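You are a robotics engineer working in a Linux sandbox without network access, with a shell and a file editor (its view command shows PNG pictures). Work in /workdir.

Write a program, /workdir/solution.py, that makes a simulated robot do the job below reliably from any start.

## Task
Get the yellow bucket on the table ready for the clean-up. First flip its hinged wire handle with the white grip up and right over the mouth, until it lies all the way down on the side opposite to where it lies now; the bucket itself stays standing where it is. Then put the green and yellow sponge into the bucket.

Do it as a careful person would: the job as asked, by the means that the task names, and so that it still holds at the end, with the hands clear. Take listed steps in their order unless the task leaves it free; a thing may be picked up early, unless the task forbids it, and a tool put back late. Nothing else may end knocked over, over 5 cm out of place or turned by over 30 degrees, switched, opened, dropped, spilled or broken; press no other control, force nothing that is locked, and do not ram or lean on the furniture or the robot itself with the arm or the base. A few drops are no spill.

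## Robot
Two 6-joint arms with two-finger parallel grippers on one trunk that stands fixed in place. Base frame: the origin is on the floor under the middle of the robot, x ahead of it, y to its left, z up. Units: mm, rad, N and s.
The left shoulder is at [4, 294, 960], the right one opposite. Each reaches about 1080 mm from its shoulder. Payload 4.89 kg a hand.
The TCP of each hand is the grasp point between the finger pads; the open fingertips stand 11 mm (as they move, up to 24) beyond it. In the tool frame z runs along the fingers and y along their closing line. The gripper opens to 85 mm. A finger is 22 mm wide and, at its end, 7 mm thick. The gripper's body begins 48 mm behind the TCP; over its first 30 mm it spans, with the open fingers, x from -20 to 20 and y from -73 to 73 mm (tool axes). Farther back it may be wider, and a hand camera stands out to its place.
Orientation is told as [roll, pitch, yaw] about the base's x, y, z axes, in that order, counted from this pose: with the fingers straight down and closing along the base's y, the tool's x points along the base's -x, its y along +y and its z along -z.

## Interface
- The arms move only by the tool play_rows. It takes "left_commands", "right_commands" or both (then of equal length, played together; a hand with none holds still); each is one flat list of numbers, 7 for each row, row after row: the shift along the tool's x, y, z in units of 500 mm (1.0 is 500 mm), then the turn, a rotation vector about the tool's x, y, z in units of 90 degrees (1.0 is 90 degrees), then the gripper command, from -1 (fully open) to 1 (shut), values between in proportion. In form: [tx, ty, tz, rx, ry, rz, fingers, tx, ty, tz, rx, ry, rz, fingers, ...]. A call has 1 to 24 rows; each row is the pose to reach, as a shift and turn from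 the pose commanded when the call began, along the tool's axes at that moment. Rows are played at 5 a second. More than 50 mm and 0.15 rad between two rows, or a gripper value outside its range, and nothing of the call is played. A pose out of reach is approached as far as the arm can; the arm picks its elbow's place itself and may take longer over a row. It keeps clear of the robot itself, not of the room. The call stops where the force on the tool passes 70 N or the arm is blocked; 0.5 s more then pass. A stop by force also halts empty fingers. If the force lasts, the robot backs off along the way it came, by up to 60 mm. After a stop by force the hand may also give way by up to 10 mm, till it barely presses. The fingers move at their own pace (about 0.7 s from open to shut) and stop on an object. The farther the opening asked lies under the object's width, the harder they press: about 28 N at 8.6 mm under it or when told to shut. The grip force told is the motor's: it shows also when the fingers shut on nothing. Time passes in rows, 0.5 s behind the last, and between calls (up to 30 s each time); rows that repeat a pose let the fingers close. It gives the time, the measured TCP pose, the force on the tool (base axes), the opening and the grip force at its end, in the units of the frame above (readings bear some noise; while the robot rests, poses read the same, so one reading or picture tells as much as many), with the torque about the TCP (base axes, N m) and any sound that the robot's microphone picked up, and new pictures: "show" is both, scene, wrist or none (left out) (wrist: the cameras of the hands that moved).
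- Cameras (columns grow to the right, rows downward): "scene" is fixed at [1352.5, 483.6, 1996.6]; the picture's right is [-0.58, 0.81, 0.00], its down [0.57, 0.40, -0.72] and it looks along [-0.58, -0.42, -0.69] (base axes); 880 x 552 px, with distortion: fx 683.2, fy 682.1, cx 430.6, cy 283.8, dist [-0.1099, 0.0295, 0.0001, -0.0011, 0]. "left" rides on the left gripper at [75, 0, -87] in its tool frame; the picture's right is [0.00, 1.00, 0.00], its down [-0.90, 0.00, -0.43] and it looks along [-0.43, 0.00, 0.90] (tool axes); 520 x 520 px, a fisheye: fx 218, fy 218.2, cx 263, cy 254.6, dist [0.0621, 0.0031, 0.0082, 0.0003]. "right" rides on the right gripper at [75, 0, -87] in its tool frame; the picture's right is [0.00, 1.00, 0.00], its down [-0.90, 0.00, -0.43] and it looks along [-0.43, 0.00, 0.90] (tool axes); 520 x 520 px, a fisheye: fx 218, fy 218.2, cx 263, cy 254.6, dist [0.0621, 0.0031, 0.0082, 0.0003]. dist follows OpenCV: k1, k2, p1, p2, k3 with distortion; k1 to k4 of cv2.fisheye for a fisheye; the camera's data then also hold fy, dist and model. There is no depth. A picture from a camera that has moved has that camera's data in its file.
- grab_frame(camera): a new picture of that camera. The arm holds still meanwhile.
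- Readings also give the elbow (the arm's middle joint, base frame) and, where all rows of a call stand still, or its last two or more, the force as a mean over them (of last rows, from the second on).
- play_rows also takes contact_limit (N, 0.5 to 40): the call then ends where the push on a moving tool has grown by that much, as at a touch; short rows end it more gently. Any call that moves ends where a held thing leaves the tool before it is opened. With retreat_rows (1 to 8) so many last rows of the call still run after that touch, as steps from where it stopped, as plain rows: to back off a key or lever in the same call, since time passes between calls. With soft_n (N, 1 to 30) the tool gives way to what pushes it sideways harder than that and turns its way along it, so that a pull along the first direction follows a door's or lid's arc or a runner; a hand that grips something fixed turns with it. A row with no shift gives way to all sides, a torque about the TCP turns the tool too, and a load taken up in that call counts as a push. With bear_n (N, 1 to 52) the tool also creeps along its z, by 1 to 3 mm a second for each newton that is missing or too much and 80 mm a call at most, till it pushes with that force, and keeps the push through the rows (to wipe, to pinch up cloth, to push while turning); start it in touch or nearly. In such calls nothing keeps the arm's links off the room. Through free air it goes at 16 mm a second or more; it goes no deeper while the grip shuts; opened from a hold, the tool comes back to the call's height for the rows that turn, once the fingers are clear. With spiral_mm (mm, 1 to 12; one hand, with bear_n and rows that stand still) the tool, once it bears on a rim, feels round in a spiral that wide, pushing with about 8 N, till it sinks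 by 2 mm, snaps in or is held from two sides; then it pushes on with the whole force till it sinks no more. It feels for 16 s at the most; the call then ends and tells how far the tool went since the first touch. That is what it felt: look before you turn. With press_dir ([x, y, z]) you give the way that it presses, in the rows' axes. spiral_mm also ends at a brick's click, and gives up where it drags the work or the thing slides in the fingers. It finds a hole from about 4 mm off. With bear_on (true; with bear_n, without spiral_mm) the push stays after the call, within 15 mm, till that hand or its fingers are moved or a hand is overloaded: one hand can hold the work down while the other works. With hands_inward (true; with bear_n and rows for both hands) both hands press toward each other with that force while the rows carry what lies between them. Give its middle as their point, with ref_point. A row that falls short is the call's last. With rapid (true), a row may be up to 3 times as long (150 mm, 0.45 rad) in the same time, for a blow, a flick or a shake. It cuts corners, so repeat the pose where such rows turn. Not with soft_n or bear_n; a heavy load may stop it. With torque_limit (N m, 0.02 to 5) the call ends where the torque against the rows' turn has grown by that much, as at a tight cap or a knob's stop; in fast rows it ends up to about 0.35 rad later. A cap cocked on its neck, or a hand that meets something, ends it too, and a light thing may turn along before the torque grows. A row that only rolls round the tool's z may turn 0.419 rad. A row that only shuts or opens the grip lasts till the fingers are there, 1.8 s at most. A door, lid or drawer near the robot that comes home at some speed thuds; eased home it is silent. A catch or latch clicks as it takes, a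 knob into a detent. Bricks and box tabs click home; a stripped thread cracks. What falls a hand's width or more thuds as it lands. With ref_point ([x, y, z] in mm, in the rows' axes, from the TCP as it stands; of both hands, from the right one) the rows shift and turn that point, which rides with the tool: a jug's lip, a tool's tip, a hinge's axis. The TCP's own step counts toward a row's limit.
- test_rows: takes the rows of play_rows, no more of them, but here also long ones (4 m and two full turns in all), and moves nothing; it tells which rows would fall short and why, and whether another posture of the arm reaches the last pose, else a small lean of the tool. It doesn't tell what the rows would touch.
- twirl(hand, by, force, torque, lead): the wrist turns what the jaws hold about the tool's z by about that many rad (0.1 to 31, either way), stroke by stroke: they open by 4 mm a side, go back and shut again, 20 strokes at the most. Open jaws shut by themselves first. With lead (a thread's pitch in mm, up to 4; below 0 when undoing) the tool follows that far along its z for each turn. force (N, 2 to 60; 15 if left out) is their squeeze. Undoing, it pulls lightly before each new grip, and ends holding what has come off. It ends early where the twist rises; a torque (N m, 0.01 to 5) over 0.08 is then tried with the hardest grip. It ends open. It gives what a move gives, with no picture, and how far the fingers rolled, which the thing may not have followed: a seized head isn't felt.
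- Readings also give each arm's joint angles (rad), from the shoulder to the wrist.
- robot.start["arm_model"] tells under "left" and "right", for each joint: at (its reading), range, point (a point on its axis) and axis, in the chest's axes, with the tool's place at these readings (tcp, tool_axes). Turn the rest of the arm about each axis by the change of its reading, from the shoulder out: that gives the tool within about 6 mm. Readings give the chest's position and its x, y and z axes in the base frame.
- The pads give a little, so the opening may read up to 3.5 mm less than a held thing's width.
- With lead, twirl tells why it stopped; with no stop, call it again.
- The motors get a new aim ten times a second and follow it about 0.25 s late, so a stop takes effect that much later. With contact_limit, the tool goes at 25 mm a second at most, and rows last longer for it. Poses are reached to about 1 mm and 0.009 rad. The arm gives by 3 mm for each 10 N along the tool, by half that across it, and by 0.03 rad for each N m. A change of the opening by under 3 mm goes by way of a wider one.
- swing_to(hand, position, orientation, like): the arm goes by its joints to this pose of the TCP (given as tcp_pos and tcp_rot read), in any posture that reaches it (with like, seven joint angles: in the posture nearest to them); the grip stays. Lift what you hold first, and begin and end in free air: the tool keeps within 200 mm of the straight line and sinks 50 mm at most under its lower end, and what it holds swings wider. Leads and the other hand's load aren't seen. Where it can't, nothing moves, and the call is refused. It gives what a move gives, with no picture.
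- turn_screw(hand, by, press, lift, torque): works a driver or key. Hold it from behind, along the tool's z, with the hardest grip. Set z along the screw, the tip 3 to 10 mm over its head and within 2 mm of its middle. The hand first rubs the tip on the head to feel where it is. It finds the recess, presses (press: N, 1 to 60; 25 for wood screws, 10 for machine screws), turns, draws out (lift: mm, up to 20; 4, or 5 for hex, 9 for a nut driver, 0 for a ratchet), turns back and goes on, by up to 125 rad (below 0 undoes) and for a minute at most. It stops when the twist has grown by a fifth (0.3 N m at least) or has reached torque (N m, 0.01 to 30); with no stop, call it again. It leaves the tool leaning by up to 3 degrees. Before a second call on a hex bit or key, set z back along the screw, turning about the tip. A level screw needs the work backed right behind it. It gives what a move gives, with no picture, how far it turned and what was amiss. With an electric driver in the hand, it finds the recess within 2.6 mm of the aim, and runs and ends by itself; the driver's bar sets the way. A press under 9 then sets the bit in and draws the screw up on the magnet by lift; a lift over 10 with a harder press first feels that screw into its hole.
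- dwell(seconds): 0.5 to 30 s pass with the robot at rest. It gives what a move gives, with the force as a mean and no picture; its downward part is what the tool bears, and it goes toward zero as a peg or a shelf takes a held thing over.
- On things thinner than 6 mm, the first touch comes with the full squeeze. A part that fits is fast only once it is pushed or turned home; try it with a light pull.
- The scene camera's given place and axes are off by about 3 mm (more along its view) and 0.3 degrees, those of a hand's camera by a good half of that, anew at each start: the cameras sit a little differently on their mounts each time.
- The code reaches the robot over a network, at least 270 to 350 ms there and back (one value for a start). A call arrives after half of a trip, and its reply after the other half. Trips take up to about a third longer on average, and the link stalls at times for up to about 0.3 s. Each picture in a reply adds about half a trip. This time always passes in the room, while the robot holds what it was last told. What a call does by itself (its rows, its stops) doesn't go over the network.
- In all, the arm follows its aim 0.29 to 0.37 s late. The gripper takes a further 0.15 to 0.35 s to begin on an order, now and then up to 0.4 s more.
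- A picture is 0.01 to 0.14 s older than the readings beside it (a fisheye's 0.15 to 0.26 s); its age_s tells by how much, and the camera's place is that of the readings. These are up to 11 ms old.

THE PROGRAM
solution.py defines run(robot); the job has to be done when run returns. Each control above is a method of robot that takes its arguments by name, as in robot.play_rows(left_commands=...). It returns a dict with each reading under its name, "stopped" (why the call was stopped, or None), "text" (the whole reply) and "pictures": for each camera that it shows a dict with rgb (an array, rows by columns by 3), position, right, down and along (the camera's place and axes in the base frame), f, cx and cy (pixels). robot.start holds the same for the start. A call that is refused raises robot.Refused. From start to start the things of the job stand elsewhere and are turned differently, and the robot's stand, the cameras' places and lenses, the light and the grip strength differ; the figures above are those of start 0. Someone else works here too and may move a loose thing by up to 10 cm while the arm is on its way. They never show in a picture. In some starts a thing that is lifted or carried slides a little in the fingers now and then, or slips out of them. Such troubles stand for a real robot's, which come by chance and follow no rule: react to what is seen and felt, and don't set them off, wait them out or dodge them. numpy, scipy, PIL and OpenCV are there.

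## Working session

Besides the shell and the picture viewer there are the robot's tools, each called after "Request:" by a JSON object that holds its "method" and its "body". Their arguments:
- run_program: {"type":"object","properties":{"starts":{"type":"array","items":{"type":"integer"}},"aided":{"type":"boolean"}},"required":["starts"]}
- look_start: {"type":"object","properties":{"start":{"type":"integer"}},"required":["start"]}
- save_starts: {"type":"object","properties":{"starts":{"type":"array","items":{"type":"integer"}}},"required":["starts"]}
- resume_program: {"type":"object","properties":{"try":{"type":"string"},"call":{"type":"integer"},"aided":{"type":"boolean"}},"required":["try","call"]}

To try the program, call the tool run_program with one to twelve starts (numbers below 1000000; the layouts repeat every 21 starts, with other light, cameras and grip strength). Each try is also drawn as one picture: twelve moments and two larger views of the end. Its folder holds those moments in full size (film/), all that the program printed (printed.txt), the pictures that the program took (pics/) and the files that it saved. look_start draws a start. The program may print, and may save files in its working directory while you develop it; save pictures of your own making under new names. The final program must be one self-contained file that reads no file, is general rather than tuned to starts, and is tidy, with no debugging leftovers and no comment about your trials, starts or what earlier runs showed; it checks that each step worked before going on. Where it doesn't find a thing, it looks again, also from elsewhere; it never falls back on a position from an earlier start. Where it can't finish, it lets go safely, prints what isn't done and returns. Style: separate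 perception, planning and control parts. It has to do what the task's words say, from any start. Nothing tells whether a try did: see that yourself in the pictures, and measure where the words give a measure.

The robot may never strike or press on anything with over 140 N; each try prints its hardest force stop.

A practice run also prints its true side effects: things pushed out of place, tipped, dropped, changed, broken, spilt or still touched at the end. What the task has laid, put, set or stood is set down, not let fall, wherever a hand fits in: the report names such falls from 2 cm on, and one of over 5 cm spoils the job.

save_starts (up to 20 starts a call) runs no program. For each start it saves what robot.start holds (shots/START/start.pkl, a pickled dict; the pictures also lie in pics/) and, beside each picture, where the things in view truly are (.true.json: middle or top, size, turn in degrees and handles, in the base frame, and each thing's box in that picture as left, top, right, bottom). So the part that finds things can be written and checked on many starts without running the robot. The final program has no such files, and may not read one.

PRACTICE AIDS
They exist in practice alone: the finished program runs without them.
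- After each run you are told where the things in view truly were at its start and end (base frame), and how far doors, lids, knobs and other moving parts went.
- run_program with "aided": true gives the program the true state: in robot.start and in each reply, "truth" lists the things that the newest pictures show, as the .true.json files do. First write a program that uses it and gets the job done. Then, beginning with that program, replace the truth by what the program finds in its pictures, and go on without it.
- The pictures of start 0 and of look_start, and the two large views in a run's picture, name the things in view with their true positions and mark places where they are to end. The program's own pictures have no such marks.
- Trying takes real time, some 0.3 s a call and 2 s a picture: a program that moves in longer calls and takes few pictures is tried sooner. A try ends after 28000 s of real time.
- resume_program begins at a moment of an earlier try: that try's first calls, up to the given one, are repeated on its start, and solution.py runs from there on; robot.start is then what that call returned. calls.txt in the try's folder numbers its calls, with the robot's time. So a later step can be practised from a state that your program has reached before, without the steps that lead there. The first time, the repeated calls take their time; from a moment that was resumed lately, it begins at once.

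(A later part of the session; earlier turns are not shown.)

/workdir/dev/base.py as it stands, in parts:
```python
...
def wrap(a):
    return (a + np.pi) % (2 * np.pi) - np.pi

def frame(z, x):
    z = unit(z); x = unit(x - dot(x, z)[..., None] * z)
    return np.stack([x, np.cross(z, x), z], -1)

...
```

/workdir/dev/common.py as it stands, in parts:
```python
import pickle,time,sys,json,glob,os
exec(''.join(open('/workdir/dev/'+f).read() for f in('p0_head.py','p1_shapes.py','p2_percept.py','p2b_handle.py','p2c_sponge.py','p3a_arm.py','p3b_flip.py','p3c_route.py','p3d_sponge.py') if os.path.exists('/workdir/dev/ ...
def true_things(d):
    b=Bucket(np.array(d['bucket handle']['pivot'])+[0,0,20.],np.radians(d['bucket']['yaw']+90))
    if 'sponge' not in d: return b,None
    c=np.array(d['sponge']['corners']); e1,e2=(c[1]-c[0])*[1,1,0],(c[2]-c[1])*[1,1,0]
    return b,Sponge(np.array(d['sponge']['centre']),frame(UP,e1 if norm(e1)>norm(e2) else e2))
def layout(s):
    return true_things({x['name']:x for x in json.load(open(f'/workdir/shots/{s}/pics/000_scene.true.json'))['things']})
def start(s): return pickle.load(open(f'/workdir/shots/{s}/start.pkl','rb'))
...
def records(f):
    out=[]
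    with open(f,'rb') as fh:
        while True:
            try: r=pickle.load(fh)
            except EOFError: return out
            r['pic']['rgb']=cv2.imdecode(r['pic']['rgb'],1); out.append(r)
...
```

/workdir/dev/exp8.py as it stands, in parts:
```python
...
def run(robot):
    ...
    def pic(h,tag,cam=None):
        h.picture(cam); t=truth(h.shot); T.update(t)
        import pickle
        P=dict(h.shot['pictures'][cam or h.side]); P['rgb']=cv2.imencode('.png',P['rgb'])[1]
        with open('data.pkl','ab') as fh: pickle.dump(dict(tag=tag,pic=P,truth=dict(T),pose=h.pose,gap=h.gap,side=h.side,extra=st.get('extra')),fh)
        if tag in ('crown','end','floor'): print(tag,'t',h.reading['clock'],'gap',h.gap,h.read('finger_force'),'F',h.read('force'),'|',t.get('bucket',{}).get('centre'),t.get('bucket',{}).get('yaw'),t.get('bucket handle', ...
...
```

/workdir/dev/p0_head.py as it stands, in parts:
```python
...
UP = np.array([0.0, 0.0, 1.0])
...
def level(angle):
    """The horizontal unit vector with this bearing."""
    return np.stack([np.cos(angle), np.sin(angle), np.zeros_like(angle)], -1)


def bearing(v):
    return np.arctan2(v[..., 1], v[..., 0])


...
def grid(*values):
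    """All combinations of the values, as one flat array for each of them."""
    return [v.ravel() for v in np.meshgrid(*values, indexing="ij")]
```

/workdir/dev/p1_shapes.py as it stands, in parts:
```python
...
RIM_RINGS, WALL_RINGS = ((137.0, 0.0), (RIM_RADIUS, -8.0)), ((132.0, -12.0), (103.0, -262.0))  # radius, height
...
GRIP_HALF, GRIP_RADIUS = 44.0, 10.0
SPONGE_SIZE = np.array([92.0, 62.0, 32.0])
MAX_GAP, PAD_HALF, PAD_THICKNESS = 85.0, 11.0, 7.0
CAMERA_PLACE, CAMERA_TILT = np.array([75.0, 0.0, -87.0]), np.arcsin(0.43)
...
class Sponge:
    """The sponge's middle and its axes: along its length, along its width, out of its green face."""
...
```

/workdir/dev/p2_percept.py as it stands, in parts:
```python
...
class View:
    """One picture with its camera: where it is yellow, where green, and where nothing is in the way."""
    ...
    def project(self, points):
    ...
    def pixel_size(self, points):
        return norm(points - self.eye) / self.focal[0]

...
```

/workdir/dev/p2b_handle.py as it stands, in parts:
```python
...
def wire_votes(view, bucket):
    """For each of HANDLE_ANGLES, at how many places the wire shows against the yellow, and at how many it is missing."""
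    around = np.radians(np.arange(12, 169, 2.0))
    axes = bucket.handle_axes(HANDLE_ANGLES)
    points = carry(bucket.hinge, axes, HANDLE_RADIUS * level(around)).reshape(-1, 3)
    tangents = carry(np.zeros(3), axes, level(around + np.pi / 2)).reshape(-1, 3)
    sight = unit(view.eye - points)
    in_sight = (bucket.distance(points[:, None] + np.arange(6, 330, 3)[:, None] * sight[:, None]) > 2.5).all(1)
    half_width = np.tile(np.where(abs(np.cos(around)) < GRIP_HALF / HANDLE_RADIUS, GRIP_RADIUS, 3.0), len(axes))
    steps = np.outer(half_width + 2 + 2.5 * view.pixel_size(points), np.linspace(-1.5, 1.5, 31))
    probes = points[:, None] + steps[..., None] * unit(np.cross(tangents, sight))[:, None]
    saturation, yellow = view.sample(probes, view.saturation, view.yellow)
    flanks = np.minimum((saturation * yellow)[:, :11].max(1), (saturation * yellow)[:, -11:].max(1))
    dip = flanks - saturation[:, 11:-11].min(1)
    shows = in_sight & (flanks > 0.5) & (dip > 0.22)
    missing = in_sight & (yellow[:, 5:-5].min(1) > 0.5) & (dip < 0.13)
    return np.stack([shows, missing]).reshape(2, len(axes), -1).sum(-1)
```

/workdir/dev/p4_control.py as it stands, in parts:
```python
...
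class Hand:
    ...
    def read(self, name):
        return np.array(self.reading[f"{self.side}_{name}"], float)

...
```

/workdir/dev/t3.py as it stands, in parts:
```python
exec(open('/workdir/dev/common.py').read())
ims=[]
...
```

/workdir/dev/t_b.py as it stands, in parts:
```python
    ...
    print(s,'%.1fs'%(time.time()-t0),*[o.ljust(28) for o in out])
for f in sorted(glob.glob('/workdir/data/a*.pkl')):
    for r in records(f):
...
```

View /workdir/pics/s2.png

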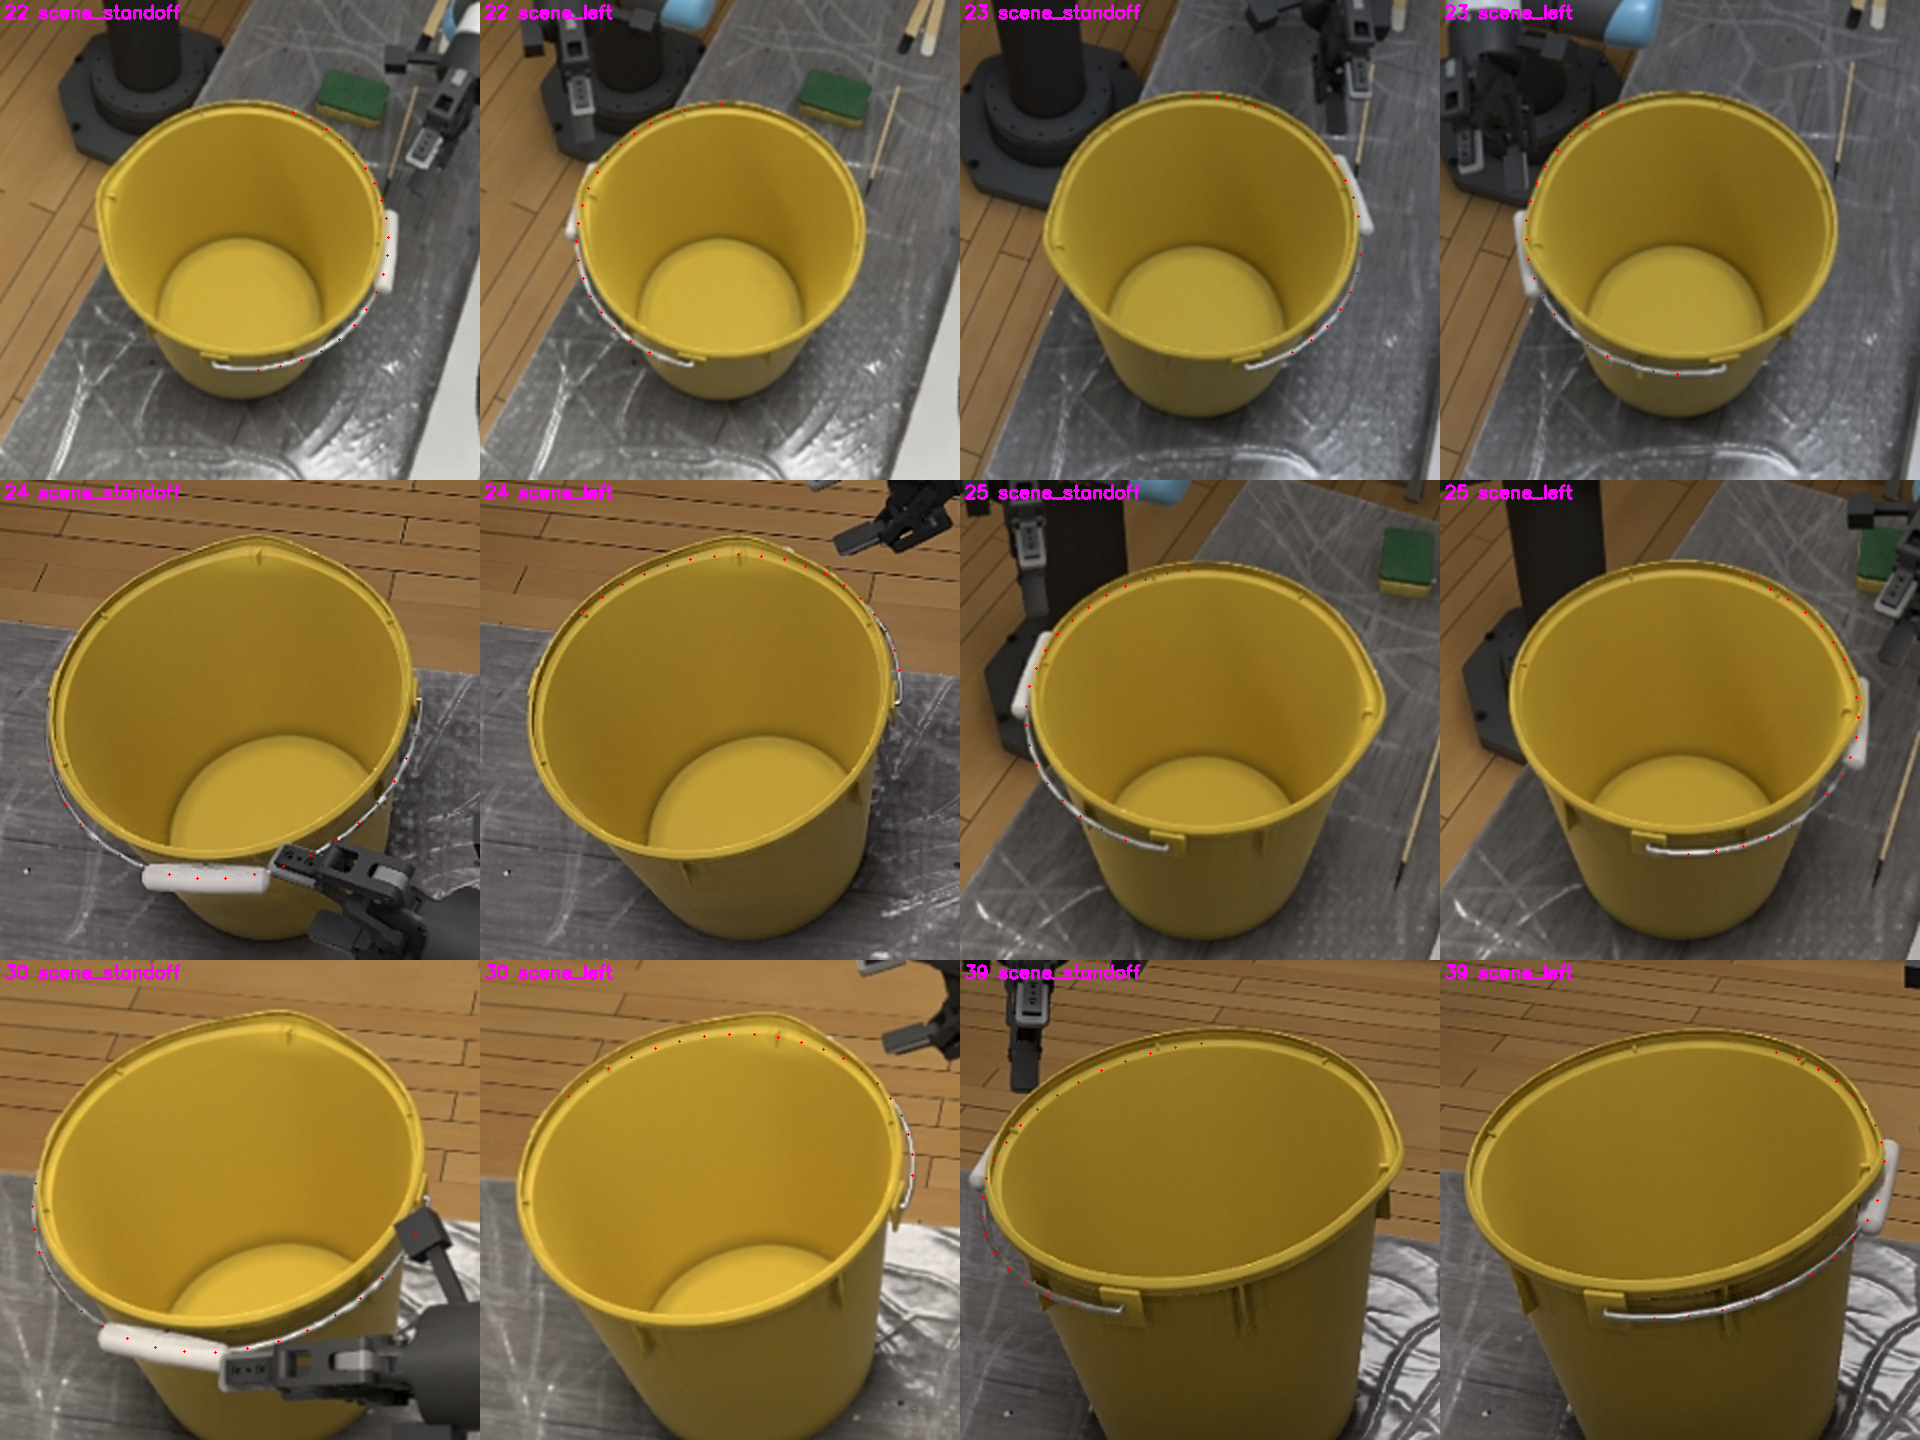

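```bash
cd /workdir/dev; sed -i 's/> 2.5).all(1)/> 1).all(1)/' p2b_handle.py
cat > p2c_sponge.py <<'E'


def silhouette(view, points, margin):
    """The mask of the convex patch that points cover in the picture, widened by some px."""
    hull = cv2.convexHull(view.project(points).round().clip(-5000, 5000).astype(np.int32))
    mask = cv2.fillConvexPoly(np.zeros(view.yellow.shape, np.uint8), hull, 1)
    return cv2.dilate(mask, np.ones((2 * margin + 1,) * 2, np.uint8)) > 0


def ring(centre, radius):
    return centre + radius * level(np.linspace(-np.pi, np.pi, 48))


def paint_sponges(eye, rays, middles, axes):
    """For each pose of the sponge, the rays that meet its yellow and those that meet its green."""
    origin, direction = (eye - middles)[:, None] @ axes, rays @ axes + 1e-9
    half = np.sign(direction) * SPONGE_SIZE / 2
    near, far = ((-half - origin) / direction).max(-1), ((half - origin) / direction).min(-1)
    green = origin[..., 2] + near * direction[..., 2] > SPONGE_SIZE[2] / 2 - GREEN_LAYER
    return (near < far) & ~green, (near < far) & green


def resting(x, y, yaw, face, table_z):
    """Middles and axes of sponges that lie on the table, each on one of RESTING_FACES."""
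    axes = frame(UP, level(yaw)) @ RESTING_FACES[face]
    return np.stack([x, y, table_z + abs(axes[:, 2]) @ SPONGE_SIZE / 2], -1), axes


def fit_sponge(view, patch, known, table_z):
    """The resting sponge that best explains a patch of the picture, and how well (0 to 1)."""
    rows, columns = np.nonzero(patch)
    spread = np.sqrt(len(rows))
    stride, margin = max(1, int(spread / 32)), int(0.4 * spread)
    u, v = grid(*[np.arange(max(c.min() - margin, 0), min(c.max() + margin, size), stride)
                  for c, size in zip((columns, rows), patch.shape[::-1])])
    u, v = u[known[v, u]], v[known[v, u]]
    rays, yellow, green = view.rays(np.c_[u, v]), (view.yellow & patch)[v, u], (view.green & patch)[v, u]
    sight = view.rays([columns.mean(), rows.mean()])[0]

    def match(*pose):
        as_yellow, as_green = paint_sponges(view.eye, rays, *resting(*pose, table_z))
        covered, seen = as_yellow | as_green, yellow | green
        agreeing = (covered & seen).sum(1) + (as_yellow & yellow | as_green & green).sum(1)
        return agreeing / (2 * (covered | seen).sum(1) + 1)

    fits = []
    for face in range(len(RESTING_FACES)):
        height = table_z + abs(RESTING_FACES[face, 2]) @ SPONGE_SIZE / 2
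        place = view.eye + sight * (height - view.eye[2]) / min(sight[2], -0.05)
        pose, moves = np.r_[place[:2], 0.0], np.outer(np.radians(np.arange(0, 360, 15)), [0, 0, 1])
        for step in (8, 8, 6, 4, 3, 2, 1.5, 1, 0.7, 0.5, 0):
            scores = match(*(pose + moves).T, np.full(len(moves), face))
            pose = pose + moves[scores.argmax()]
            moves = np.stack(grid(*[(0, -1, 1)] * 3), -1) * step * [1, 1, 0.02]
        middles, axes = resting(*pose[:, None], [face], table_z)
        fits.append((Sponge(middles[0], axes[0]), scores.max()))
    return max(fits, key=lambda fit: fit[1])


def find_sponge(view, bucket):
    """The sponge where it rests on the table, or None."""
    outline = np.vstack([ring(bucket.top + z * UP, radius + 6) for radius, z in RIM_RINGS + WALL_RINGS])
    known = view.clear & (view.green | ~silhouette(view, outline, 3))
    coloured = ((view.green | view.yellow) & known).astype(np.uint8)
    solid = cv2.morphologyEx(coloured, cv2.MORPH_CLOSE, np.ones((3, 3), np.uint8))
    solid = cv2.morphologyEx(solid, cv2.MORPH_OPEN, np.ones((3, 3), np.uint8))
    count, labels, stats, centroids = cv2.connectedComponentsWithStats(solid)
    fits = []
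    for k, sight in zip(range(1, count), view.rays(centroids)[1:]):
        place = view.eye + sight * (bucket.table_z + SPONGE_SIZE[2] - view.eye[2]) / min(sight[2], -0.05)
        area = stats[k, cv2.CC_STAT_AREA] * view.pixel_size(place) ** 2
        in_reach = place[0] > 150 and np.hypot(place[0], place[1]) < 1300
        if in_reach and 1200 < area < 30000 and stats[k, cv2.CC_STAT_AREA] > 150:
            fits.append(fit_sponge(view, labels == k, known, bucket.table_z))
    return max(fits, key=lambda fit: fit[1], default=(None, 0)), sorted([round(f[1],2) for f in fits])[::-1]
E
python - <<'E'
s=open('p1_shapes.py').read()
s=s.replace("SPONGE_SIZE = np.array([92.0, 62.0, 32.0])\n","""SPONGE_SIZE, GREEN_LAYER = np.array([92.0, 62.0, 32.0]), 8.0
RESTING_FACES = Rotation.from_rotvec(np.pi / 2 * np.array([[0, 0, 0], [2, 0, 0], [1, 0, 0], [0, 1, 0]])).as_matrix()
""")
open('p1_shapes.py','w').write(s)
E
cat > t4.py <<'E'
exec(open('/workdir/dev/common.py').read())
def rep(v,b,sp):
    t=time.process_time(); (e,su),all_=find_sponge(v,b); t=time.process_time()-t
    if e is None: return 'none'.ljust(52)
    yaw=np.degrees(wrap(2*(bearing(e.axes[:,0])-bearing(sp.axes[:,0])))/2)
    return ('up%d %+d err %s %5.1f %s %.1fs'%(e.upright_axis,np.sign(e.axes[2,e.upright_axis]),e.middle-sp.middle,yaw,[float(a) for a in all_[:3]],t)).ljust(52)
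if sys.argv[1]=='start':
  for s in sorted(map(int,os.listdir('/workdir/shots'))):
    S=start(s); b,sp=layout(s)
    print(s,' | '.join(rep(View(S['pictures'][c]),b,sp) for c in ('scene','left','right')))
else:
  for f in sorted(glob.glob('/workdir/data/a*.pkl')):
    out=[]
    for r in records(f):
        if r['tag'] not in sys.argv[1].split(','): continue
        b,sp=true_things(r['truth']); out.append(rep(View(r['pic']),b,sp))
    print(f[-7:-4],' | '.join(out))
E
python t4.py start; python t4.py hover,down,scene; python t4.py back,hover2,down2
```

```text
0 up2 +1 err [1.3 6.  0. ]   0.6 [0.95] 1.5s           | up2 +1 err [-6.9 -4.1  0. ]  -0.5 [0.87, 0.66] 0.9s  | up2 +1 err [-2.4  0.6  0. ]  -2.2 [0.93] 0.6s       
1 up2 +1 err [7.8 4.  0. ]   0.1 [0.94] 1.0s           | up2 +1 err [-1.4  1.7  0. ]   2.1 [0.98, 0.69] 0.5s  | up2 +1 err [-4.4 -3.3  0. ]  -0.2 [0.95] 0.4s       
2 up2 +1 err [-4.8 -1.3  0. ]  -0.9 [0.96] 1.2s        | up2 +1 err [-3.3 -3.   0. ]  -0.9 [0.9, 0.59] 0.8s   | up2 +1 err [-1.8 -2.3  0. ]   1.6 [0.92, 0.75] 0.7s 
3 up2 +1 err [ 6.3 -3.8  0. ]   0.5 [0.96] 1.6s        | up2 +1 err [-0.1 -0.8  0. ]   7.0 [0.78, 0.56] 0.5s  | up2 +1 err [1.5 1.4 0. ]   0.1 [0.93, 0.72] 0.7s    
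4 up2 +1 err [-3.6  3.6  0. ]  -0.5 [0.94] 1.1s        | up2 +1 err [-6.3 -1.6  0. ]  -1.4 [0.89, 0.66] 0.7s  | up2 +1 err [-4.3 -5.2  0. ]  -0.9 [0.92, 0.63] 0.6s 
5 up2 +1 err [0.7 9.  0. ]  -0.3 [0.96] 0.7s           | up2 +1 err [-3.9 -0.5  0. ]  -0.3 [0.93, 0.54, 0.4] 1.2s | up2 +1 err [-5.1  2.   0. ]  -1.4 [0.92, 0.52] 1.0s 
6 up2 +1 err [5.2 4.9 0. ]  -0.6 [0.97] 1.9s           | up2 +1 err [-4.1 -2.2  0. ]   1.1 [0.87, 0.5] 0.9s   | up2 +1 err [ 0.7 -5.5  0. ]  -0.2 [0.92] 0.6s       
7 up2 +1 err [-1.6  1.6  0. ]   0.8 [0.95] 1.6s        | up2 +1 err [-1.6 -1.8  0. ]   0.0 [0.99, 0.54] 0.6s  | up2 +1 err [-1.8 -5.4  0. ]  -2.3 [0.92] 0.3s       
8 up2 +1 err [ 2.3 -8.8  0. ]   0.7 [0.97] 1.7s        | up2 +1 err [-3.5 -1.1  0. ]  -0.1 [0.92, 0.55] 1.1s  | up2 +1 err [-1.4 -4.9  0. ]   0.2 [0.9] 0.5s        
9 up2 +1 err [-3.   1.3  0. ]   0.1 [0.96] 1.3s        | up2 +1 err [-0.9 -1.   0. ]  -1.3 [0.9, 0.61] 0.8s   | up2 +1 err [-4.3 -2.6  0. ]  -0.9 [0.94] 0.5s       
10 up2 +1 err [-3.9 13.6  0. ]   1.0 [0.97] 1.5s        | up2 +1 err [ 1.1 -2.8  0. ]  -2.2 [0.88, 0.51] 0.8s  | up2 +1 err [-3.3 -0.2  0. ]  -0.5 [0.93] 0.4s       
11 up2 +1 err [-6.5 -8.8  0. ]   1.1 [0.93] 1.1s        | up2 +1 err [ 0.3 -0.   0. ]   1.9 [0.95, 0.71] 0.5s  | up2 +1 err [-3.5 -1.6  0. ]  -0.3 [0.98, 0.78] 0.4s 
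12 up2 +1 err [ -0.5 -12.1   0. ]  -2.0 [0.97] 0.4s     | up2 +1 err [-5.6 -2.3  0. ]  -4.0 [0.84, 0.71, 0.45] 1.1s | up1 +1 err [-5.2 -5.3 15. ]  -0.7 [0.72] 0.6s       
13 up2 +1 err [2.8 2.8 0. ]   2.1 [0.92] 0.7s           | up2 +1 err [0.3 0.3 0. ]  -1.2 [0.94, 0.61] 0.5s     | up2 +1 err [-1.1 -4.6  0. ]   0.6 [0.91, 0.57] 0.4s 
14 up2 +1 err [1.7 3.5 0. ]   0.1 [0.96] 2.0s           | up2 +1 err [ 2.5 -2.5  0. ]   0.1 [0.93, 0.55] 0.9s  | up2 +1 err [-0.8 -6.9  0. ]   1.2 [0.89] 0.7s       
15 up2 +1 err [-4.2  5.8  0. ]  -0.4 [0.95] 1.4s        | up2 +1 err [ 0.2 -0.2  0. ]   3.6 [0.84, 0.49] 0.6s  | up2 +1 err [-7.1 -3.4  0. ]   0.7 [0.94] 0.5s       
16 up2 +1 err [ 1.7 -3.3  0. ]   1.3 [0.96] 1.2s        | up2 +1 err [ 1.2 -3.6  0. ]  -1.0 [0.97] 0.2s        | up2 +1 err [ 2.8 -2.4  0. ]  -3.1 [0.98, 0.78] 0.2s 
17 up2 +1 err [-3.9 -5.   0. ]  -2.9 [0.9] 0.8s         | up2 +1 err [-3.4 -3.1  0. ]   0.5 [0.91] 0.7s        | up2 +1 err [-4.  -2.8  0. ]  -5.8 [0.88] 0.5s       
18 up2 +1 err [-0.9 -1.3  0. ]   0.9 [0.93, 0.55] 1.2s  | up2 +1 err [-2.5 -0.9  0. ]   3.1 [0.97, 0.63] 0.5s  | up2 +1 err [ 1.6 -1.6  0. ]   1.4 [0.94] 0.2s       
19 up2 +1 err [ 0.1 -1.1  0. ]   0.3 [0.94, 0.4] 2.6s   | up2 +1 err [-3.8 -1.9  0. ]  -0.3 [0.91, 0.44] 0.9s  | up2 +1 err [-1.8 -2.   0. ]   0.3 [0.84] 0.7s       
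20 up2 +1 err [-10.2  -0.8   0. ]   0.4 [0.96] 0.7s     | up2 +1 err [6.  1.5 0. ]  -3.0 [0.9, 0.63] 0.5s      | up2 +1 err [-1.9 -1.1  0. ]  -2.4 [0.91, 0.69] 0.4s 
a22 up2 +1 err [ 3.  -4.5  0. ]   1.0 [0.95] 0.4s        | up2 +1 err [0.4 0.7 0. ]  -0.2 [0.97] 0.8s           | up2 +1 err [ 0.7 -0.5  0. ]  -0.2 [0.97] 0.6s       
a23 
a24 up2 +1 err [-1.  -7.8  0. ]   0.4 [0.96] 1.4s        | up2 +1 err [-2.2  2.4  0. ]   0.7 [0.94] 0.9s        | up2 +1 err [-2.1  2.7  0. ]   3.8 [0.92] 0.6s       
a25 up2 +1 err [-8.3 -4.5  0. ]  -0.3 [0.94] 0.7s        | up2 +1 err [-2.   1.7  0. ]   0.8 [0.98] 0.9s        | up2 +1 err [-1.1  1.4  0. ]  -0.1 [0.97] 0.7s       
a26 
a27 up2 +1 err [-6.1  1.6  0. ]  -0.0 [0.97] 1.5s        | up2 +1 err [-2.8 -0.7  0. ]   0.6 [0.98] 0.9s       
a28 up2 +1 err [-8.6  9.2  0. ]   0.3 [0.96] 1.3s        | up2 +1 err [-0.5  2.   0. ]   0.0 [0.98] 0.9s        | up2 +1 err [-0.5  2.7  0. ]   0.0 [0.98] 0.6s       
a29 up2 +1 err [-4.9 -2.6  0. ]  -0.1 [0.95] 1.6s        | up2 +1 err [-2.2 -0.8  0. ]  -0.4 [0.97] 0.8s        | up2 +1 err [-2.1 -1.8  0. ]  -0.1 [0.98] 0.6s       
a30 up2 +1 err [-1.5 -3.8  0. ]   0.1 [0.94] 2.0s        | up2 +1 err [-1.3 -1.   0. ]   1.8 [0.97] 0.9s        | up2 +1 err [-1.4 -0.5  0. ]  -0.2 [0.95] 0.7s       
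a31 up2 +1 err [-2.3  4.7  0. ]   0.3 [0.95] 2.2s        | up2 +1 err [-1.1 -0.7  0. ]  -0.5 [0.97] 0.8s        | up2 +1 err [-1.3 -0.3  0. ]  -0.7 [0.99] 0.6s       
a32 up2 +1 err [-1.6 -2.5  0. ]   1.2 [0.94] 1.7s        | up2 +1 err [-2.7 -0.4  0. ]  -0.3 [0.96, 0.45] 1.1s  | up2 +1 err [-2.1 -0.1  0. ]   0.6 [0.97] 0.6s       
a33 up2 +1 err [-0.5  4.3  0. ]  -0.2 [0.96, 0.38] 3.1s  | up2 +1 err [-2.5  0.4  0. ]   0.1 [0.99] 0.8s        | up2 +1 err [-3.1  1.1  0. ]  -0.9 [0.99] 0.6s       
a34 none                                                 | up2 +1 err [-1.   1.8  0. ]   1.4 [0.99] 0.9s        | up2 +1 err [-1.5  0.7  0. ]   0.2 [0.99] 0.6s       
a35 up2 +1 err [-7.8 -6.6  0. ]   0.3 [0.94] 0.8s        | up2 +1 err [ 1.3 -1.4  0. ]   0.6 [0.97] 0.8s        | up2 +1 err [ 0.4 -0.4  0. ]   0.9 [0.98] 0.6s       
a37 up2 +1 err [ 8.7 -5.5  0. ]  -0.5 [0.95] 1.3s        | up2 +1 err [-1.6  0.3  0. ]  -0.9 [0.97] 0.9s        | up2 +1 err [-1.4  0.3  0. ]  -0.7 [0.96] 0.7s       
a38 up2 +1 err [-1.4 -3.5  0. ]   0.3 [0.96, 0.38] 2.1s  | up2 +1 err [0.8 0.8 0. ]   2.1 [0.95] 0.9s           | up2 +1 err [0.7 0.1 0. ]   0.6 [0.96] 0.7s          
a39 up2 +1 err [ 2.6 -0.8  0. ]  -0.1 [0.96, 0.31] 2.7s  | up2 +1 err [-0.7  0.8  0. ]  -0.9 [0.98] 0.8s        | up2 +1 err [-1.5  0.1  0. ]  -1.4 [0.98] 0.6s       
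a40 up2 +1 err [-4.7  4.6  0. ]   0.6 [0.94] 1.0s        | up2 +1 err [-0.2 -0.1  0. ]  -0.1 [0.98, 0.37] 1.5s  | up2 +1 err [-0.5 -0.4  0. ]  -0.1 [0.98] 0.8s       
a41 up2 +1 err [ 2.  -0.4  0. ]  -0.1 [0.96] 1.9s        | up2 +1 err [-3.4 -0.2  0. ]   0.8 [0.97] 0.9s        | up2 +1 err [-3.3 -0.2  0. ]   0.4 [0.96] 0.6s       
a22 up0 -1 err [-1.5  0.5 -1. ] -88.8 [0.96] 0.6s        | up0 -1 err [-0.9 -2.9 -1. ] -88.8 [0.96] 1.9s        | up0 -1 err [-1.9 -0.1 -1. ] -89.1 [0.96] 1.0s       
a23 
a24 up0 -1 err [ 0.9 -2.2 -1. ] -89.8 [0.89] 0.6s        | up0 -1 err [ 1.5  1.  -1. ]  89.4 [0.95] 2.2s        | up0 -1 err [ 0.5  1.2 -1. ] -88.7 [0.93] 1.0s       
a25 up0 -1 err [ 3.5  1.  -2. ]  89.8 [0.95] 0.6s        | up1 +1 err [171.6 475.1 -17. ]  60.6 [1.0, 0.95] 1.9s | up1 +1 err [138.2 358.6 -17. ]  66.5 [1.0, 0.96] 1.0s
a26 
a27 
a28 up0 -1 err [ 3.1 -1.2 -1. ]  88.3 [0.94] 1.2s        | up0 -1 err [-2.5  0.4 -1. ]  89.8 [0.97] 1.7s        | up0 -1 err [-2.7 -0.1 -1. ]  88.9 [0.98] 0.9s       
a29 up0 -1 err [-0.3  0.5 -1. ] -88.8 [0.96] 0.6s        | up0 -1 err [-0.5 -2.1 -1. ]  89.7 [0.94] 2.1s        | up0 -1 err [-0.5 -1.6 -1. ]  87.9 [0.97] 0.9s       
a30 up0 -1 err [-0.9  0.8 -2. ] -86.8 [0.96] 1.2s        | up0 -1 err [ 0.2 -2.  -2. ]  90.0 [0.95] 2.1s        | up0 -1 err [ 1.  -2.6 -2. ] -89.1 [0.97] 1.2s       
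a31 up0 -1 err [ 3.5 -1.7 -1. ]  89.4 [0.94] 1.6s        | up0 -1 err [-1.5 -4.2 -1. ]  89.4 [0.95] 2.3s        | up0 -1 err [-1.8 -2.9 -1. ]  88.9 [0.97] 1.2s       
a32 up0 -1 err [ 7.   1.8 -1. ]  88.0 [0.93] 0.8s        | up0 -1 err [-1.9  3.4 -1. ]  89.7 [0.95] 2.9s        | up0 -1 err [-1.2  3.1 -1. ]  89.1 [0.97] 1.2s       
a33 up0 -1 err [ 6.4  3.3 -1. ] -86.8 [0.96] 1.3s        | up0 -1 err [-0.1  2.7 -1. ] -89.4 [0.96] 2.7s        | up0 -1 err [-0.1  1.3 -1. ] -88.9 [0.97] 1.3s       
a34 up0 -1 err [ 4.   1.2 -1. ] -86.6 [0.95] 1.7s        | up0 -1 err [ 2.2  0.1 -1. ] -89.8 [0.96] 2.5s        | up0 -1 err [ 0.9  1.  -1. ] -89.5 [0.96] 1.4s       
a35 up0 -1 err [ 1.6 -0.5 -1. ] -87.6 [0.98] 1.6s        | up0 -1 err [-0.9 -1.7 -1. ] -89.7 [0.95] 2.9s        | up0 -1 err [-0.9 -1.2 -1. ]  88.9 [0.97] 1.3s       
a37 up0 -1 err [ 0.9  0.3 -2. ] -76.5 [0.91] 0.8s        | up0 -1 err [ 2.2  0.7 -2. ] -89.8 [0.96] 2.8s        | up0 -1 err [ 2.2  1.3 -2. ] -89.7 [0.98] 1.4s       
a38 up0 -1 err [ 3.3  3.8 -1. ] -89.8 [0.95] 0.9s        | up0 -1 err [-0.3 -1.1 -1. ] -89.8 [0.93] 3.0s        | up0 -1 err [ 0.2 -1.5 -1. ]  88.5 [0.95] 1.3s       
a39 up0 -1 err [ 4.3  0.9 -1. ]  88.9 [0.95] 1.7s        | up0 -1 err [-3.4  2.9 -1. ] -89.4 [0.95] 3.1s        | up0 -1 err [-3.4  2.4 -1. ] -89.4 [0.97] 1.2s       
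a40 up0 -1 err [-1.6  1.  -1. ]  89.4 [0.99] 0.9s        | up1 +1 err [215.7 520.6 -16. ]  41.0 [0.99, 0.96] 3.5s | up0 -1 err [-0.2 -2.7 -1. ]  89.7 [0.97] 1.5s       
a41 up0 -1 err [ 1.3  0.6 -1. ] -89.0 [0.96] 0.9s        | up0 -1 err [-3.5 -4.  -1. ] -88.7 [0.97] 2.7s        | up0 -1 err [-4.  -3.5 -1. ] -88.8 [0.98] 1.4s       
```

```bash
cd /workdir/dev; python - <<'E'
s=open('p2c_sponge.py').read()
a=s.index('def paint_sponges'); b=s.index('def resting')
s=s[:a]+'''def paint_sponges(eye, rays, middles, axes):
    """For each pose of the sponge, the rays that meet its yellow and those that meet its green."""
    origin = np.einsum("pi,pij->jp", eye - middles, axes)[..., None].astype(np.float32)
    direction = (np.moveaxis(axes, -1, 0) @ rays.T + 1e-9).astype(np.float32)
    to_middle, half = -origin / direction, np.float32(SPONGE_SIZE / 2)[:, None, None] / abs(direction)
    near, far = (to_middle - half).max(0), (to_middle + half).min(0)
    green = origin[2] + near * direction[2] > SPONGE_SIZE[2] / 2 - GREEN_LAYER
    return (near < far) & ~green, (near < far) & green


'''+s[b:]
s=s.replace('''    u, v = u[known[v, u]], v[known[v, u]]
    rays, yellow, green = view.rays(np.c_[u, v]), (view.yellow & patch)[v, u], (view.green & patch)[v, u]
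''','''    rays, yellow, green = view.rays(np.c_[u, v]), (view.yellow & patch)[v, u], (view.green & patch)[v, u]
    weights = np.where(known[v, u], 1.0, 0.3)
''')
s=s.replace("return agreeing / (2 * (covered | seen).sum(1) + 1)","return agreeing / (2 * (covered | seen) @ weights + 1)")
open('p2c_sponge.py','w').write(s)
E
python t4.py start; python t4.py hover,down,scene; python t4.py back,hover2,down2
```

```text
0 up2 +1 err [1.3 6.  0. ]   0.6 [0.95] 0.2s           | up2 +1 err [-6.9 -4.1  0. ]  -0.5 [0.87, 0.56] 0.1s  | up2 +1 err [-2.4  0.6  0. ]  -2.2 [0.93] 0.1s       
1 up2 +1 err [7.8 4.  0. ]   0.1 [0.94] 0.2s           | up2 +1 err [-1.9  1.4  0. ]   1.5 [0.96, 0.59] 0.1s  | up2 +1 err [-4.9 -2.8  0. ]   1.2 [0.94] 0.1s       
2 up2 +1 err [-4.8 -1.3  0. ]  -0.9 [0.96] 0.2s        | up2 +1 err [-3.3 -3.   0. ]  -0.9 [0.9, 0.52] 0.2s   | up2 +1 err [-1.8 -2.3  0. ]   1.6 [0.92, 0.62] 0.1s 
3 up2 +1 err [ 6.3 -3.8  0. ]   0.5 [0.96] 0.4s        | up2 +1 err [-0.1 -0.8  0. ]   7.0 [0.78, 0.52] 0.2s  | up2 +1 err [1.5 1.4 0. ]   0.1 [0.93, 0.61] 0.1s    
4 up2 +1 err [-3.6  3.6  0. ]  -0.5 [0.94] 0.2s        | up2 +1 err [-6.3 -1.6  0. ]  -1.4 [0.89, 0.54] 0.1s  | up2 +1 err [-4.3 -5.2  0. ]  -0.9 [0.92, 0.55] 0.2s 
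5 up2 +1 err [0.7 9.  0. ]  -0.3 [0.96] 0.2s           | up2 +1 err [-3.9 -0.5  0. ]  -0.3 [0.93, 0.52, 0.4] 0.3s | up2 +1 err [-5.1  2.   0. ]  -1.4 [0.92, 0.52] 0.2s 
6 up2 +1 err [5.2 4.9 0. ]  -0.6 [0.97] 0.6s           | up2 +1 err [-4.1 -2.2  0. ]   1.1 [0.87, 0.5] 0.2s   | up2 +1 err [ 0.7 -5.5  0. ]  -0.2 [0.92] 0.1s       
7 up2 +1 err [-1.6  1.6  0. ]   0.8 [0.95] 0.5s        | up2 +1 err [-1.8 -2.5  0. ]   0.2 [0.98, 0.53] 0.2s  | up2 +1 err [-2.8 -5.4  0. ]  -2.3 [0.92] 0.1s       
8 up2 +1 err [ 2.3 -8.8  0. ]   0.7 [0.97] 0.6s        | up2 +1 err [-3.5 -1.1  0. ]  -0.1 [0.92, 0.55] 0.3s  | up2 +1 err [-1.4 -4.9  0. ]   0.2 [0.9] 0.1s        
9 up2 +1 err [-3.   1.3  0. ]   0.1 [0.96] 0.2s        | up2 +1 err [-0.9 -1.   0. ]  -1.3 [0.9, 0.55] 0.2s   | up2 +1 err [-4.3 -2.6  0. ]  -0.9 [0.94] 0.1s       
10 up2 +1 err [-3.9 13.6  0. ]   1.0 [0.97] 0.4s        | up2 +1 err [ 1.1 -2.8  0. ]  -2.2 [0.88, 0.51] 0.2s  | up2 +1 err [-3.3 -0.2  0. ]  -0.5 [0.92] 0.1s       
11 up2 +1 err [-6.5 -8.8  0. ]   1.1 [0.93] 0.2s        | up2 +1 err [ 0.2 -0.2  0. ]  -2.5 [0.93, 0.6] 0.2s   | up2 +1 err [-3.8 -1.1  0. ]  -1.2 [0.96, 0.64] 0.1s 
12 up2 +1 err [ -0.8 -12.6   0. ]  -2.7 [0.8] 0.1s      | up2 +1 err [-5.6 -2.3  0. ]  -4.0 [0.84, 0.6, 0.45] 0.2s | up1 +1 err [-5.2 -5.3 15. ]  -0.7 [0.72] 0.1s       
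13 up2 +1 err [2.8 2.8 0. ]   2.1 [0.92] 0.2s           | up2 +1 err [0.5 0.5 0. ]   0.5 [0.93, 0.52] 0.3s     | up2 +1 err [-2.6 -4.8  0. ]   2.6 [0.89, 0.53] 0.3s 
14 up2 +1 err [1.7 3.5 0. ]   0.1 [0.96] 0.8s           | up2 +1 err [ 2.5 -2.5  0. ]   0.1 [0.93, 0.53] 0.2s  | up2 +1 err [-0.8 -6.9  0. ]   1.2 [0.89] 0.1s       
15 up2 +1 err [-4.2  5.8  0. ]  -0.4 [0.95] 0.5s        | up2 +1 err [ 0.2 -0.2  0. ]   3.6 [0.84, 0.49] 0.2s  | up2 +1 err [-7.1 -3.4  0. ]   0.7 [0.94] 0.1s       
16 up2 +1 err [ 1.7 -3.3  0. ]   1.3 [0.96] 0.4s        | up2 +1 err [ 1.2 -3.6  0. ]  -0.6 [0.95] 0.1s        | up2 +1 err [ 2.8 -2.4  0. ]  -1.4 [0.72, 0.64] 0.1s 
17 up2 +1 err [-3.9 -5.   0. ]  -2.9 [0.9] 0.2s         | up2 +1 err [-3.4 -3.1  0. ]   0.5 [0.91] 0.1s        | up2 +1 err [-4.  -2.8  0. ]  -5.8 [0.88] 0.1s       
18 up2 +1 err [-0.9 -1.3  0. ]   0.9 [0.93, 0.55] 0.2s  | up2 +1 err [-3.3 -0.9  0. ]   0.6 [0.93, 0.56] 0.2s  | up2 +1 err [ 0.9 -1.8  0. ]   1.8 [0.89] 0.1s       
19 up2 +1 err [ 0.1 -1.1  0. ]   0.3 [0.94, 0.4] 0.8s   | up2 +1 err [-3.8 -1.9  0. ]  -0.3 [0.91, 0.44] 0.2s  | up2 +1 err [-1.8 -2.   0. ]   0.3 [0.84] 0.2s       
20 up2 +1 err [-10.2  -0.8   0. ]   0.4 [0.96] 0.1s     | up2 +1 err [4.8 0.7 0. ]  -4.7 [0.88, 0.54] 0.2s     | up2 +1 err [-1.2 -1.3  0. ]   1.9 [0.89, 0.58] 0.2s 
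a22 up2 +1 err [ 3.7 -5.   0. ]   1.3 [0.93] 0.1s        | up2 +1 err [0.4 0.7 0. ]   0.0 [0.97] 0.2s           | up2 +1 err [ 0.7 -0.5  0. ]  -0.2 [0.97] 0.1s       
a23 
a24 up2 +1 err [-1.  -7.8  0. ]   0.4 [0.96] 0.5s        | up2 +1 err [-1.7  2.9  0. ]   0.7 [0.94] 0.2s        | up2 +1 err [-2.1  2.7  0. ]   3.8 [0.92] 0.2s       
a25 up2 +1 err [-8.3 -4.5  0. ]  -0.3 [0.94] 0.1s        | up2 +1 err [-1.3  1.7  0. ]   0.0 [0.98] 0.2s        | up2 +1 err [-1.1  1.4  0. ]  -0.1 [0.97] 0.2s       
a26 
a27 up2 +1 err [-6.1  1.6  0. ]  -0.0 [0.97] 0.4s        | up2 +1 err [-2.3 -1.2  0. ]   0.6 [0.97] 0.2s       
a28 up2 +1 err [-8.6  9.2  0. ]   0.3 [0.96] 0.2s        | up2 +1 err [-0.5  2.   0. ]   0.0 [0.98] 0.2s        | up2 +1 err [-0.5  1.9  0. ]  -0.2 [0.98] 0.2s       
a29 up2 +1 err [-4.9 -2.6  0. ]  -0.1 [0.95] 0.5s        | up2 +1 err [-1.  -2.3  0. ]  -1.0 [0.97] 0.2s        | up2 +1 err [-2.1 -1.8  0. ]  -0.1 [0.98] 0.2s       
a30 up2 +1 err [-1.5 -3.8  0. ]   0.1 [0.94] 0.7s        | up2 +1 err [-1.3 -1.   0. ]   1.8 [0.97] 0.2s        | up2 +1 err [-0.6 -0.7  0. ]  -0.5 [0.95] 0.2s       
a31 up2 +1 err [-2.3  4.7  0. ]   0.3 [0.95] 0.7s        | up2 +1 err [-1.1 -0.7  0. ]  -0.5 [0.97] 0.3s        | up2 +1 err [-1.1 -0.2  0. ]  -0.2 [0.99] 0.1s       
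a32 up2 +1 err [-1.6 -2.5  0. ]   1.2 [0.94] 0.6s        | up2 +1 err [-1.7  0.9  0. ]  -0.5 [0.96, 0.45] 0.3s  | up2 +1 err [-1.4 -0.1  0. ]   0.0 [0.97] 0.2s       
a33 up2 +1 err [-0.5  4.3  0. ]  -0.2 [0.96, 0.38] 0.9s  | up2 +1 err [-2.5  0.4  0. ]   0.1 [0.99] 0.2s        | up2 +1 err [-2.9  1.1  0. ]  -1.1 [0.98] 0.2s       
a34 none                                                 | up2 +1 err [-1.   1.8  0. ]   1.4 [0.99] 0.2s        | up2 +1 err [-0.5  1.   0. ]   0.4 [0.99] 0.1s       
a35 up2 +1 err [-7.8 -6.6  0. ]   0.3 [0.94] 0.1s        | up2 +1 err [ 1.3 -1.4  0. ]   0.6 [0.97] 0.2s        | up2 +1 err [ 0.2 -0.   0. ]   0.9 [0.98] 0.1s       
a37 up2 +1 err [ 8.7 -5.5  0. ]  -0.5 [0.95] 0.2s        | up2 +1 err [-2.   0.3  0. ]  -0.7 [0.97] 0.2s        | up2 +1 err [-1.7  0.3  0. ]  -0.7 [0.96] 0.2s       
a38 up2 +1 err [-1.4 -3.5  0. ]   0.3 [0.96, 0.38] 0.6s  | up2 +1 err [1.1 0.1 0. ]  -0.6 [0.95] 0.2s           | up2 +1 err [0.7 0.6 0. ]   1.1 [0.95] 0.1s          
a39 up2 +1 err [ 2.6 -0.8  0. ]  -0.1 [0.96, 0.31] 0.8s  | up2 +1 err [-0.7  0.8  0. ]  -0.9 [0.98] 0.2s        | up2 +1 err [-1.5  0.6  0. ]  -0.9 [0.98] 0.2s       
a40 up2 +1 err [-4.7  4.6  0. ]   0.6 [0.94] 0.1s        | up2 +1 err [-0.2  0.   0. ]   0.1 [0.98, 0.37] 0.3s  | up2 +1 err [-0.5 -0.4  0. ]  -0.1 [0.98] 0.2s       
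a41 up2 +1 err [ 2.  -0.4  0. ]  -0.1 [0.96] 0.6s        | up2 +1 err [-1.9  0.3  0. ]   0.4 [0.97] 0.2s        | up2 +1 err [-3.3 -0.2  0. ]   0.4 [0.96] 0.2s       
a22 up0 -1 err [-1.5  0.5 -1. ] -88.8 [0.96] 0.1s        | up0 -1 err [-1.6 -1.4 -1. ] -88.6 [0.94] 0.7s        | up0 -1 err [-1.2 -2.  -1. ] -89.4 [0.96] 0.6s       
a23 
a24 up0 -1 err [ 0.6 -1.4 -1. ] -88.9 [0.89] 0.1s        | up0 -1 err [ 1.   1.3 -1. ]  90.0 [0.95] 2.4s        | up0 -1 err [ 1.   1.2 -1. ] -89.5 [0.92] 0.6s       
a25 up0 -1 err [ 3.5  1.  -2. ]  89.8 [0.95] 0.1s        | up0 -1 err [-1.1  1.8 -2. ]  89.8 [0.95, 0.65] 1.4s  | up0 -1 err [-0.8  0.9 -2. ] -88.8 [0.96, 0.6] 0.7s  
a26 
a27 
a28 up0 -1 err [ 3.1 -1.9 -1. ]  88.6 [0.94] 0.5s        | up0 -1 err [-2.5  0.1 -1. ] -89.7 [0.96] 0.7s        | up0 -1 err [-2.5 -0.4 -1. ]  89.7 [0.97] 0.5s       
a29 up0 -1 err [-0.3  0.5 -1. ] -88.8 [0.96] 0.1s        | up0 -1 err [-1.  -1.1 -1. ]  89.1 [0.94] 0.6s        | up0 -1 err [-0.5 -0.3 -1. ]  88.7 [0.96] 0.5s       
a30 up0 -1 err [-0.9  0.8 -2. ] -86.8 [0.96] 0.6s        | up0 -1 err [-0.3  0.2 -2. ] -89.2 [0.94] 0.7s        | up0 -1 err [ 0.5 -2.6 -2. ]  89.7 [0.96] 0.5s       
a31 up0 -1 err [ 3.5 -1.7 -1. ]  89.4 [0.94] 0.5s        | up0 -1 err [-1.5 -3.9 -1. ]  89.4 [0.94] 0.8s        | up0 -1 err [-1.3 -2.9 -1. ]  88.9 [0.96] 0.6s       
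a32 up0 -1 err [ 7.   1.8 -1. ]  88.0 [0.93] 0.2s        | up0 -1 err [-1.4  2.2 -1. ]  89.1 [0.95] 0.7s        | up0 -1 err [-1.7  2.2 -1. ] -89.5 [0.96] 0.4s       
a33 up0 -1 err [ 6.4  3.5 -1. ] -86.8 [0.96] 0.5s        | up0 -1 err [-0.1  2.7 -1. ] -90.0 [0.95] 0.7s        | up0 -1 err [-0.1  1.3 -1. ] -88.9 [0.97] 0.4s       
a34 up0 -1 err [ 4.   1.2 -1. ] -86.6 [0.95] 0.6s        | up0 -1 err [ 2.2 -0.2 -1. ] -89.5 [0.96] 0.8s        | up0 -1 err [ 0.9  1.  -1. ] -89.5 [0.96] 0.6s       
a35 up0 -1 err [ 1.6 -0.5 -1. ] -87.6 [0.98] 0.6s        | up0 -1 err [-1.4 -1.2 -1. ] -89.7 [0.95] 0.8s        | up0 -1 err [-1.1 -1.  -1. ]  88.9 [0.96] 0.5s       
a37 up0 -1 err [ 0.9  0.3 -2. ] -76.5 [0.91] 0.1s        | up0 -1 err [ 1.7 -0.5 -2. ] -89.2 [0.96] 0.6s        | up0 -1 err [ 2.2  1.  -2. ] -89.8 [0.98] 0.5s       
a38 up0 -1 err [ 3.3  3.8 -1. ] -89.8 [0.95] 0.1s        | up0 -1 err [-0.5 -1.1 -1. ]  89.8 [0.93] 0.8s        | up0 -1 err [ 0. -1. -1.]  89.4 [0.94] 0.5s          
a39 up0 -1 err [ 4.3  0.9 -1. ]  88.9 [0.95] 0.6s        | up0 -1 err [-2.4  0.4 -1. ] -89.7 [0.93] 0.9s        | up0 -1 err [-3.8  2.6 -1. ] -88.9 [0.96] 0.5s       
a40 up0 -1 err [-1.6  1.  -1. ]  89.4 [0.99] 0.2s        | up0 -1 err [ 0.2 -3.1 -1. ] -89.7 [0.96, 0.66] 1.5s  | up0 -1 err [-0.2 -2.7 -1. ]  89.7 [0.97] 0.5s       
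a41 up0 -1 err [ 1.3  0.6 -1. ] -89.0 [0.96] 0.2s        | up0 -1 err [-2.7 -4.8 -1. ] -89.0 [0.96] 0.8s        | up0 -1 err [-4.  -3.6 -1. ] -88.5 [0.97] 0.5s       
```

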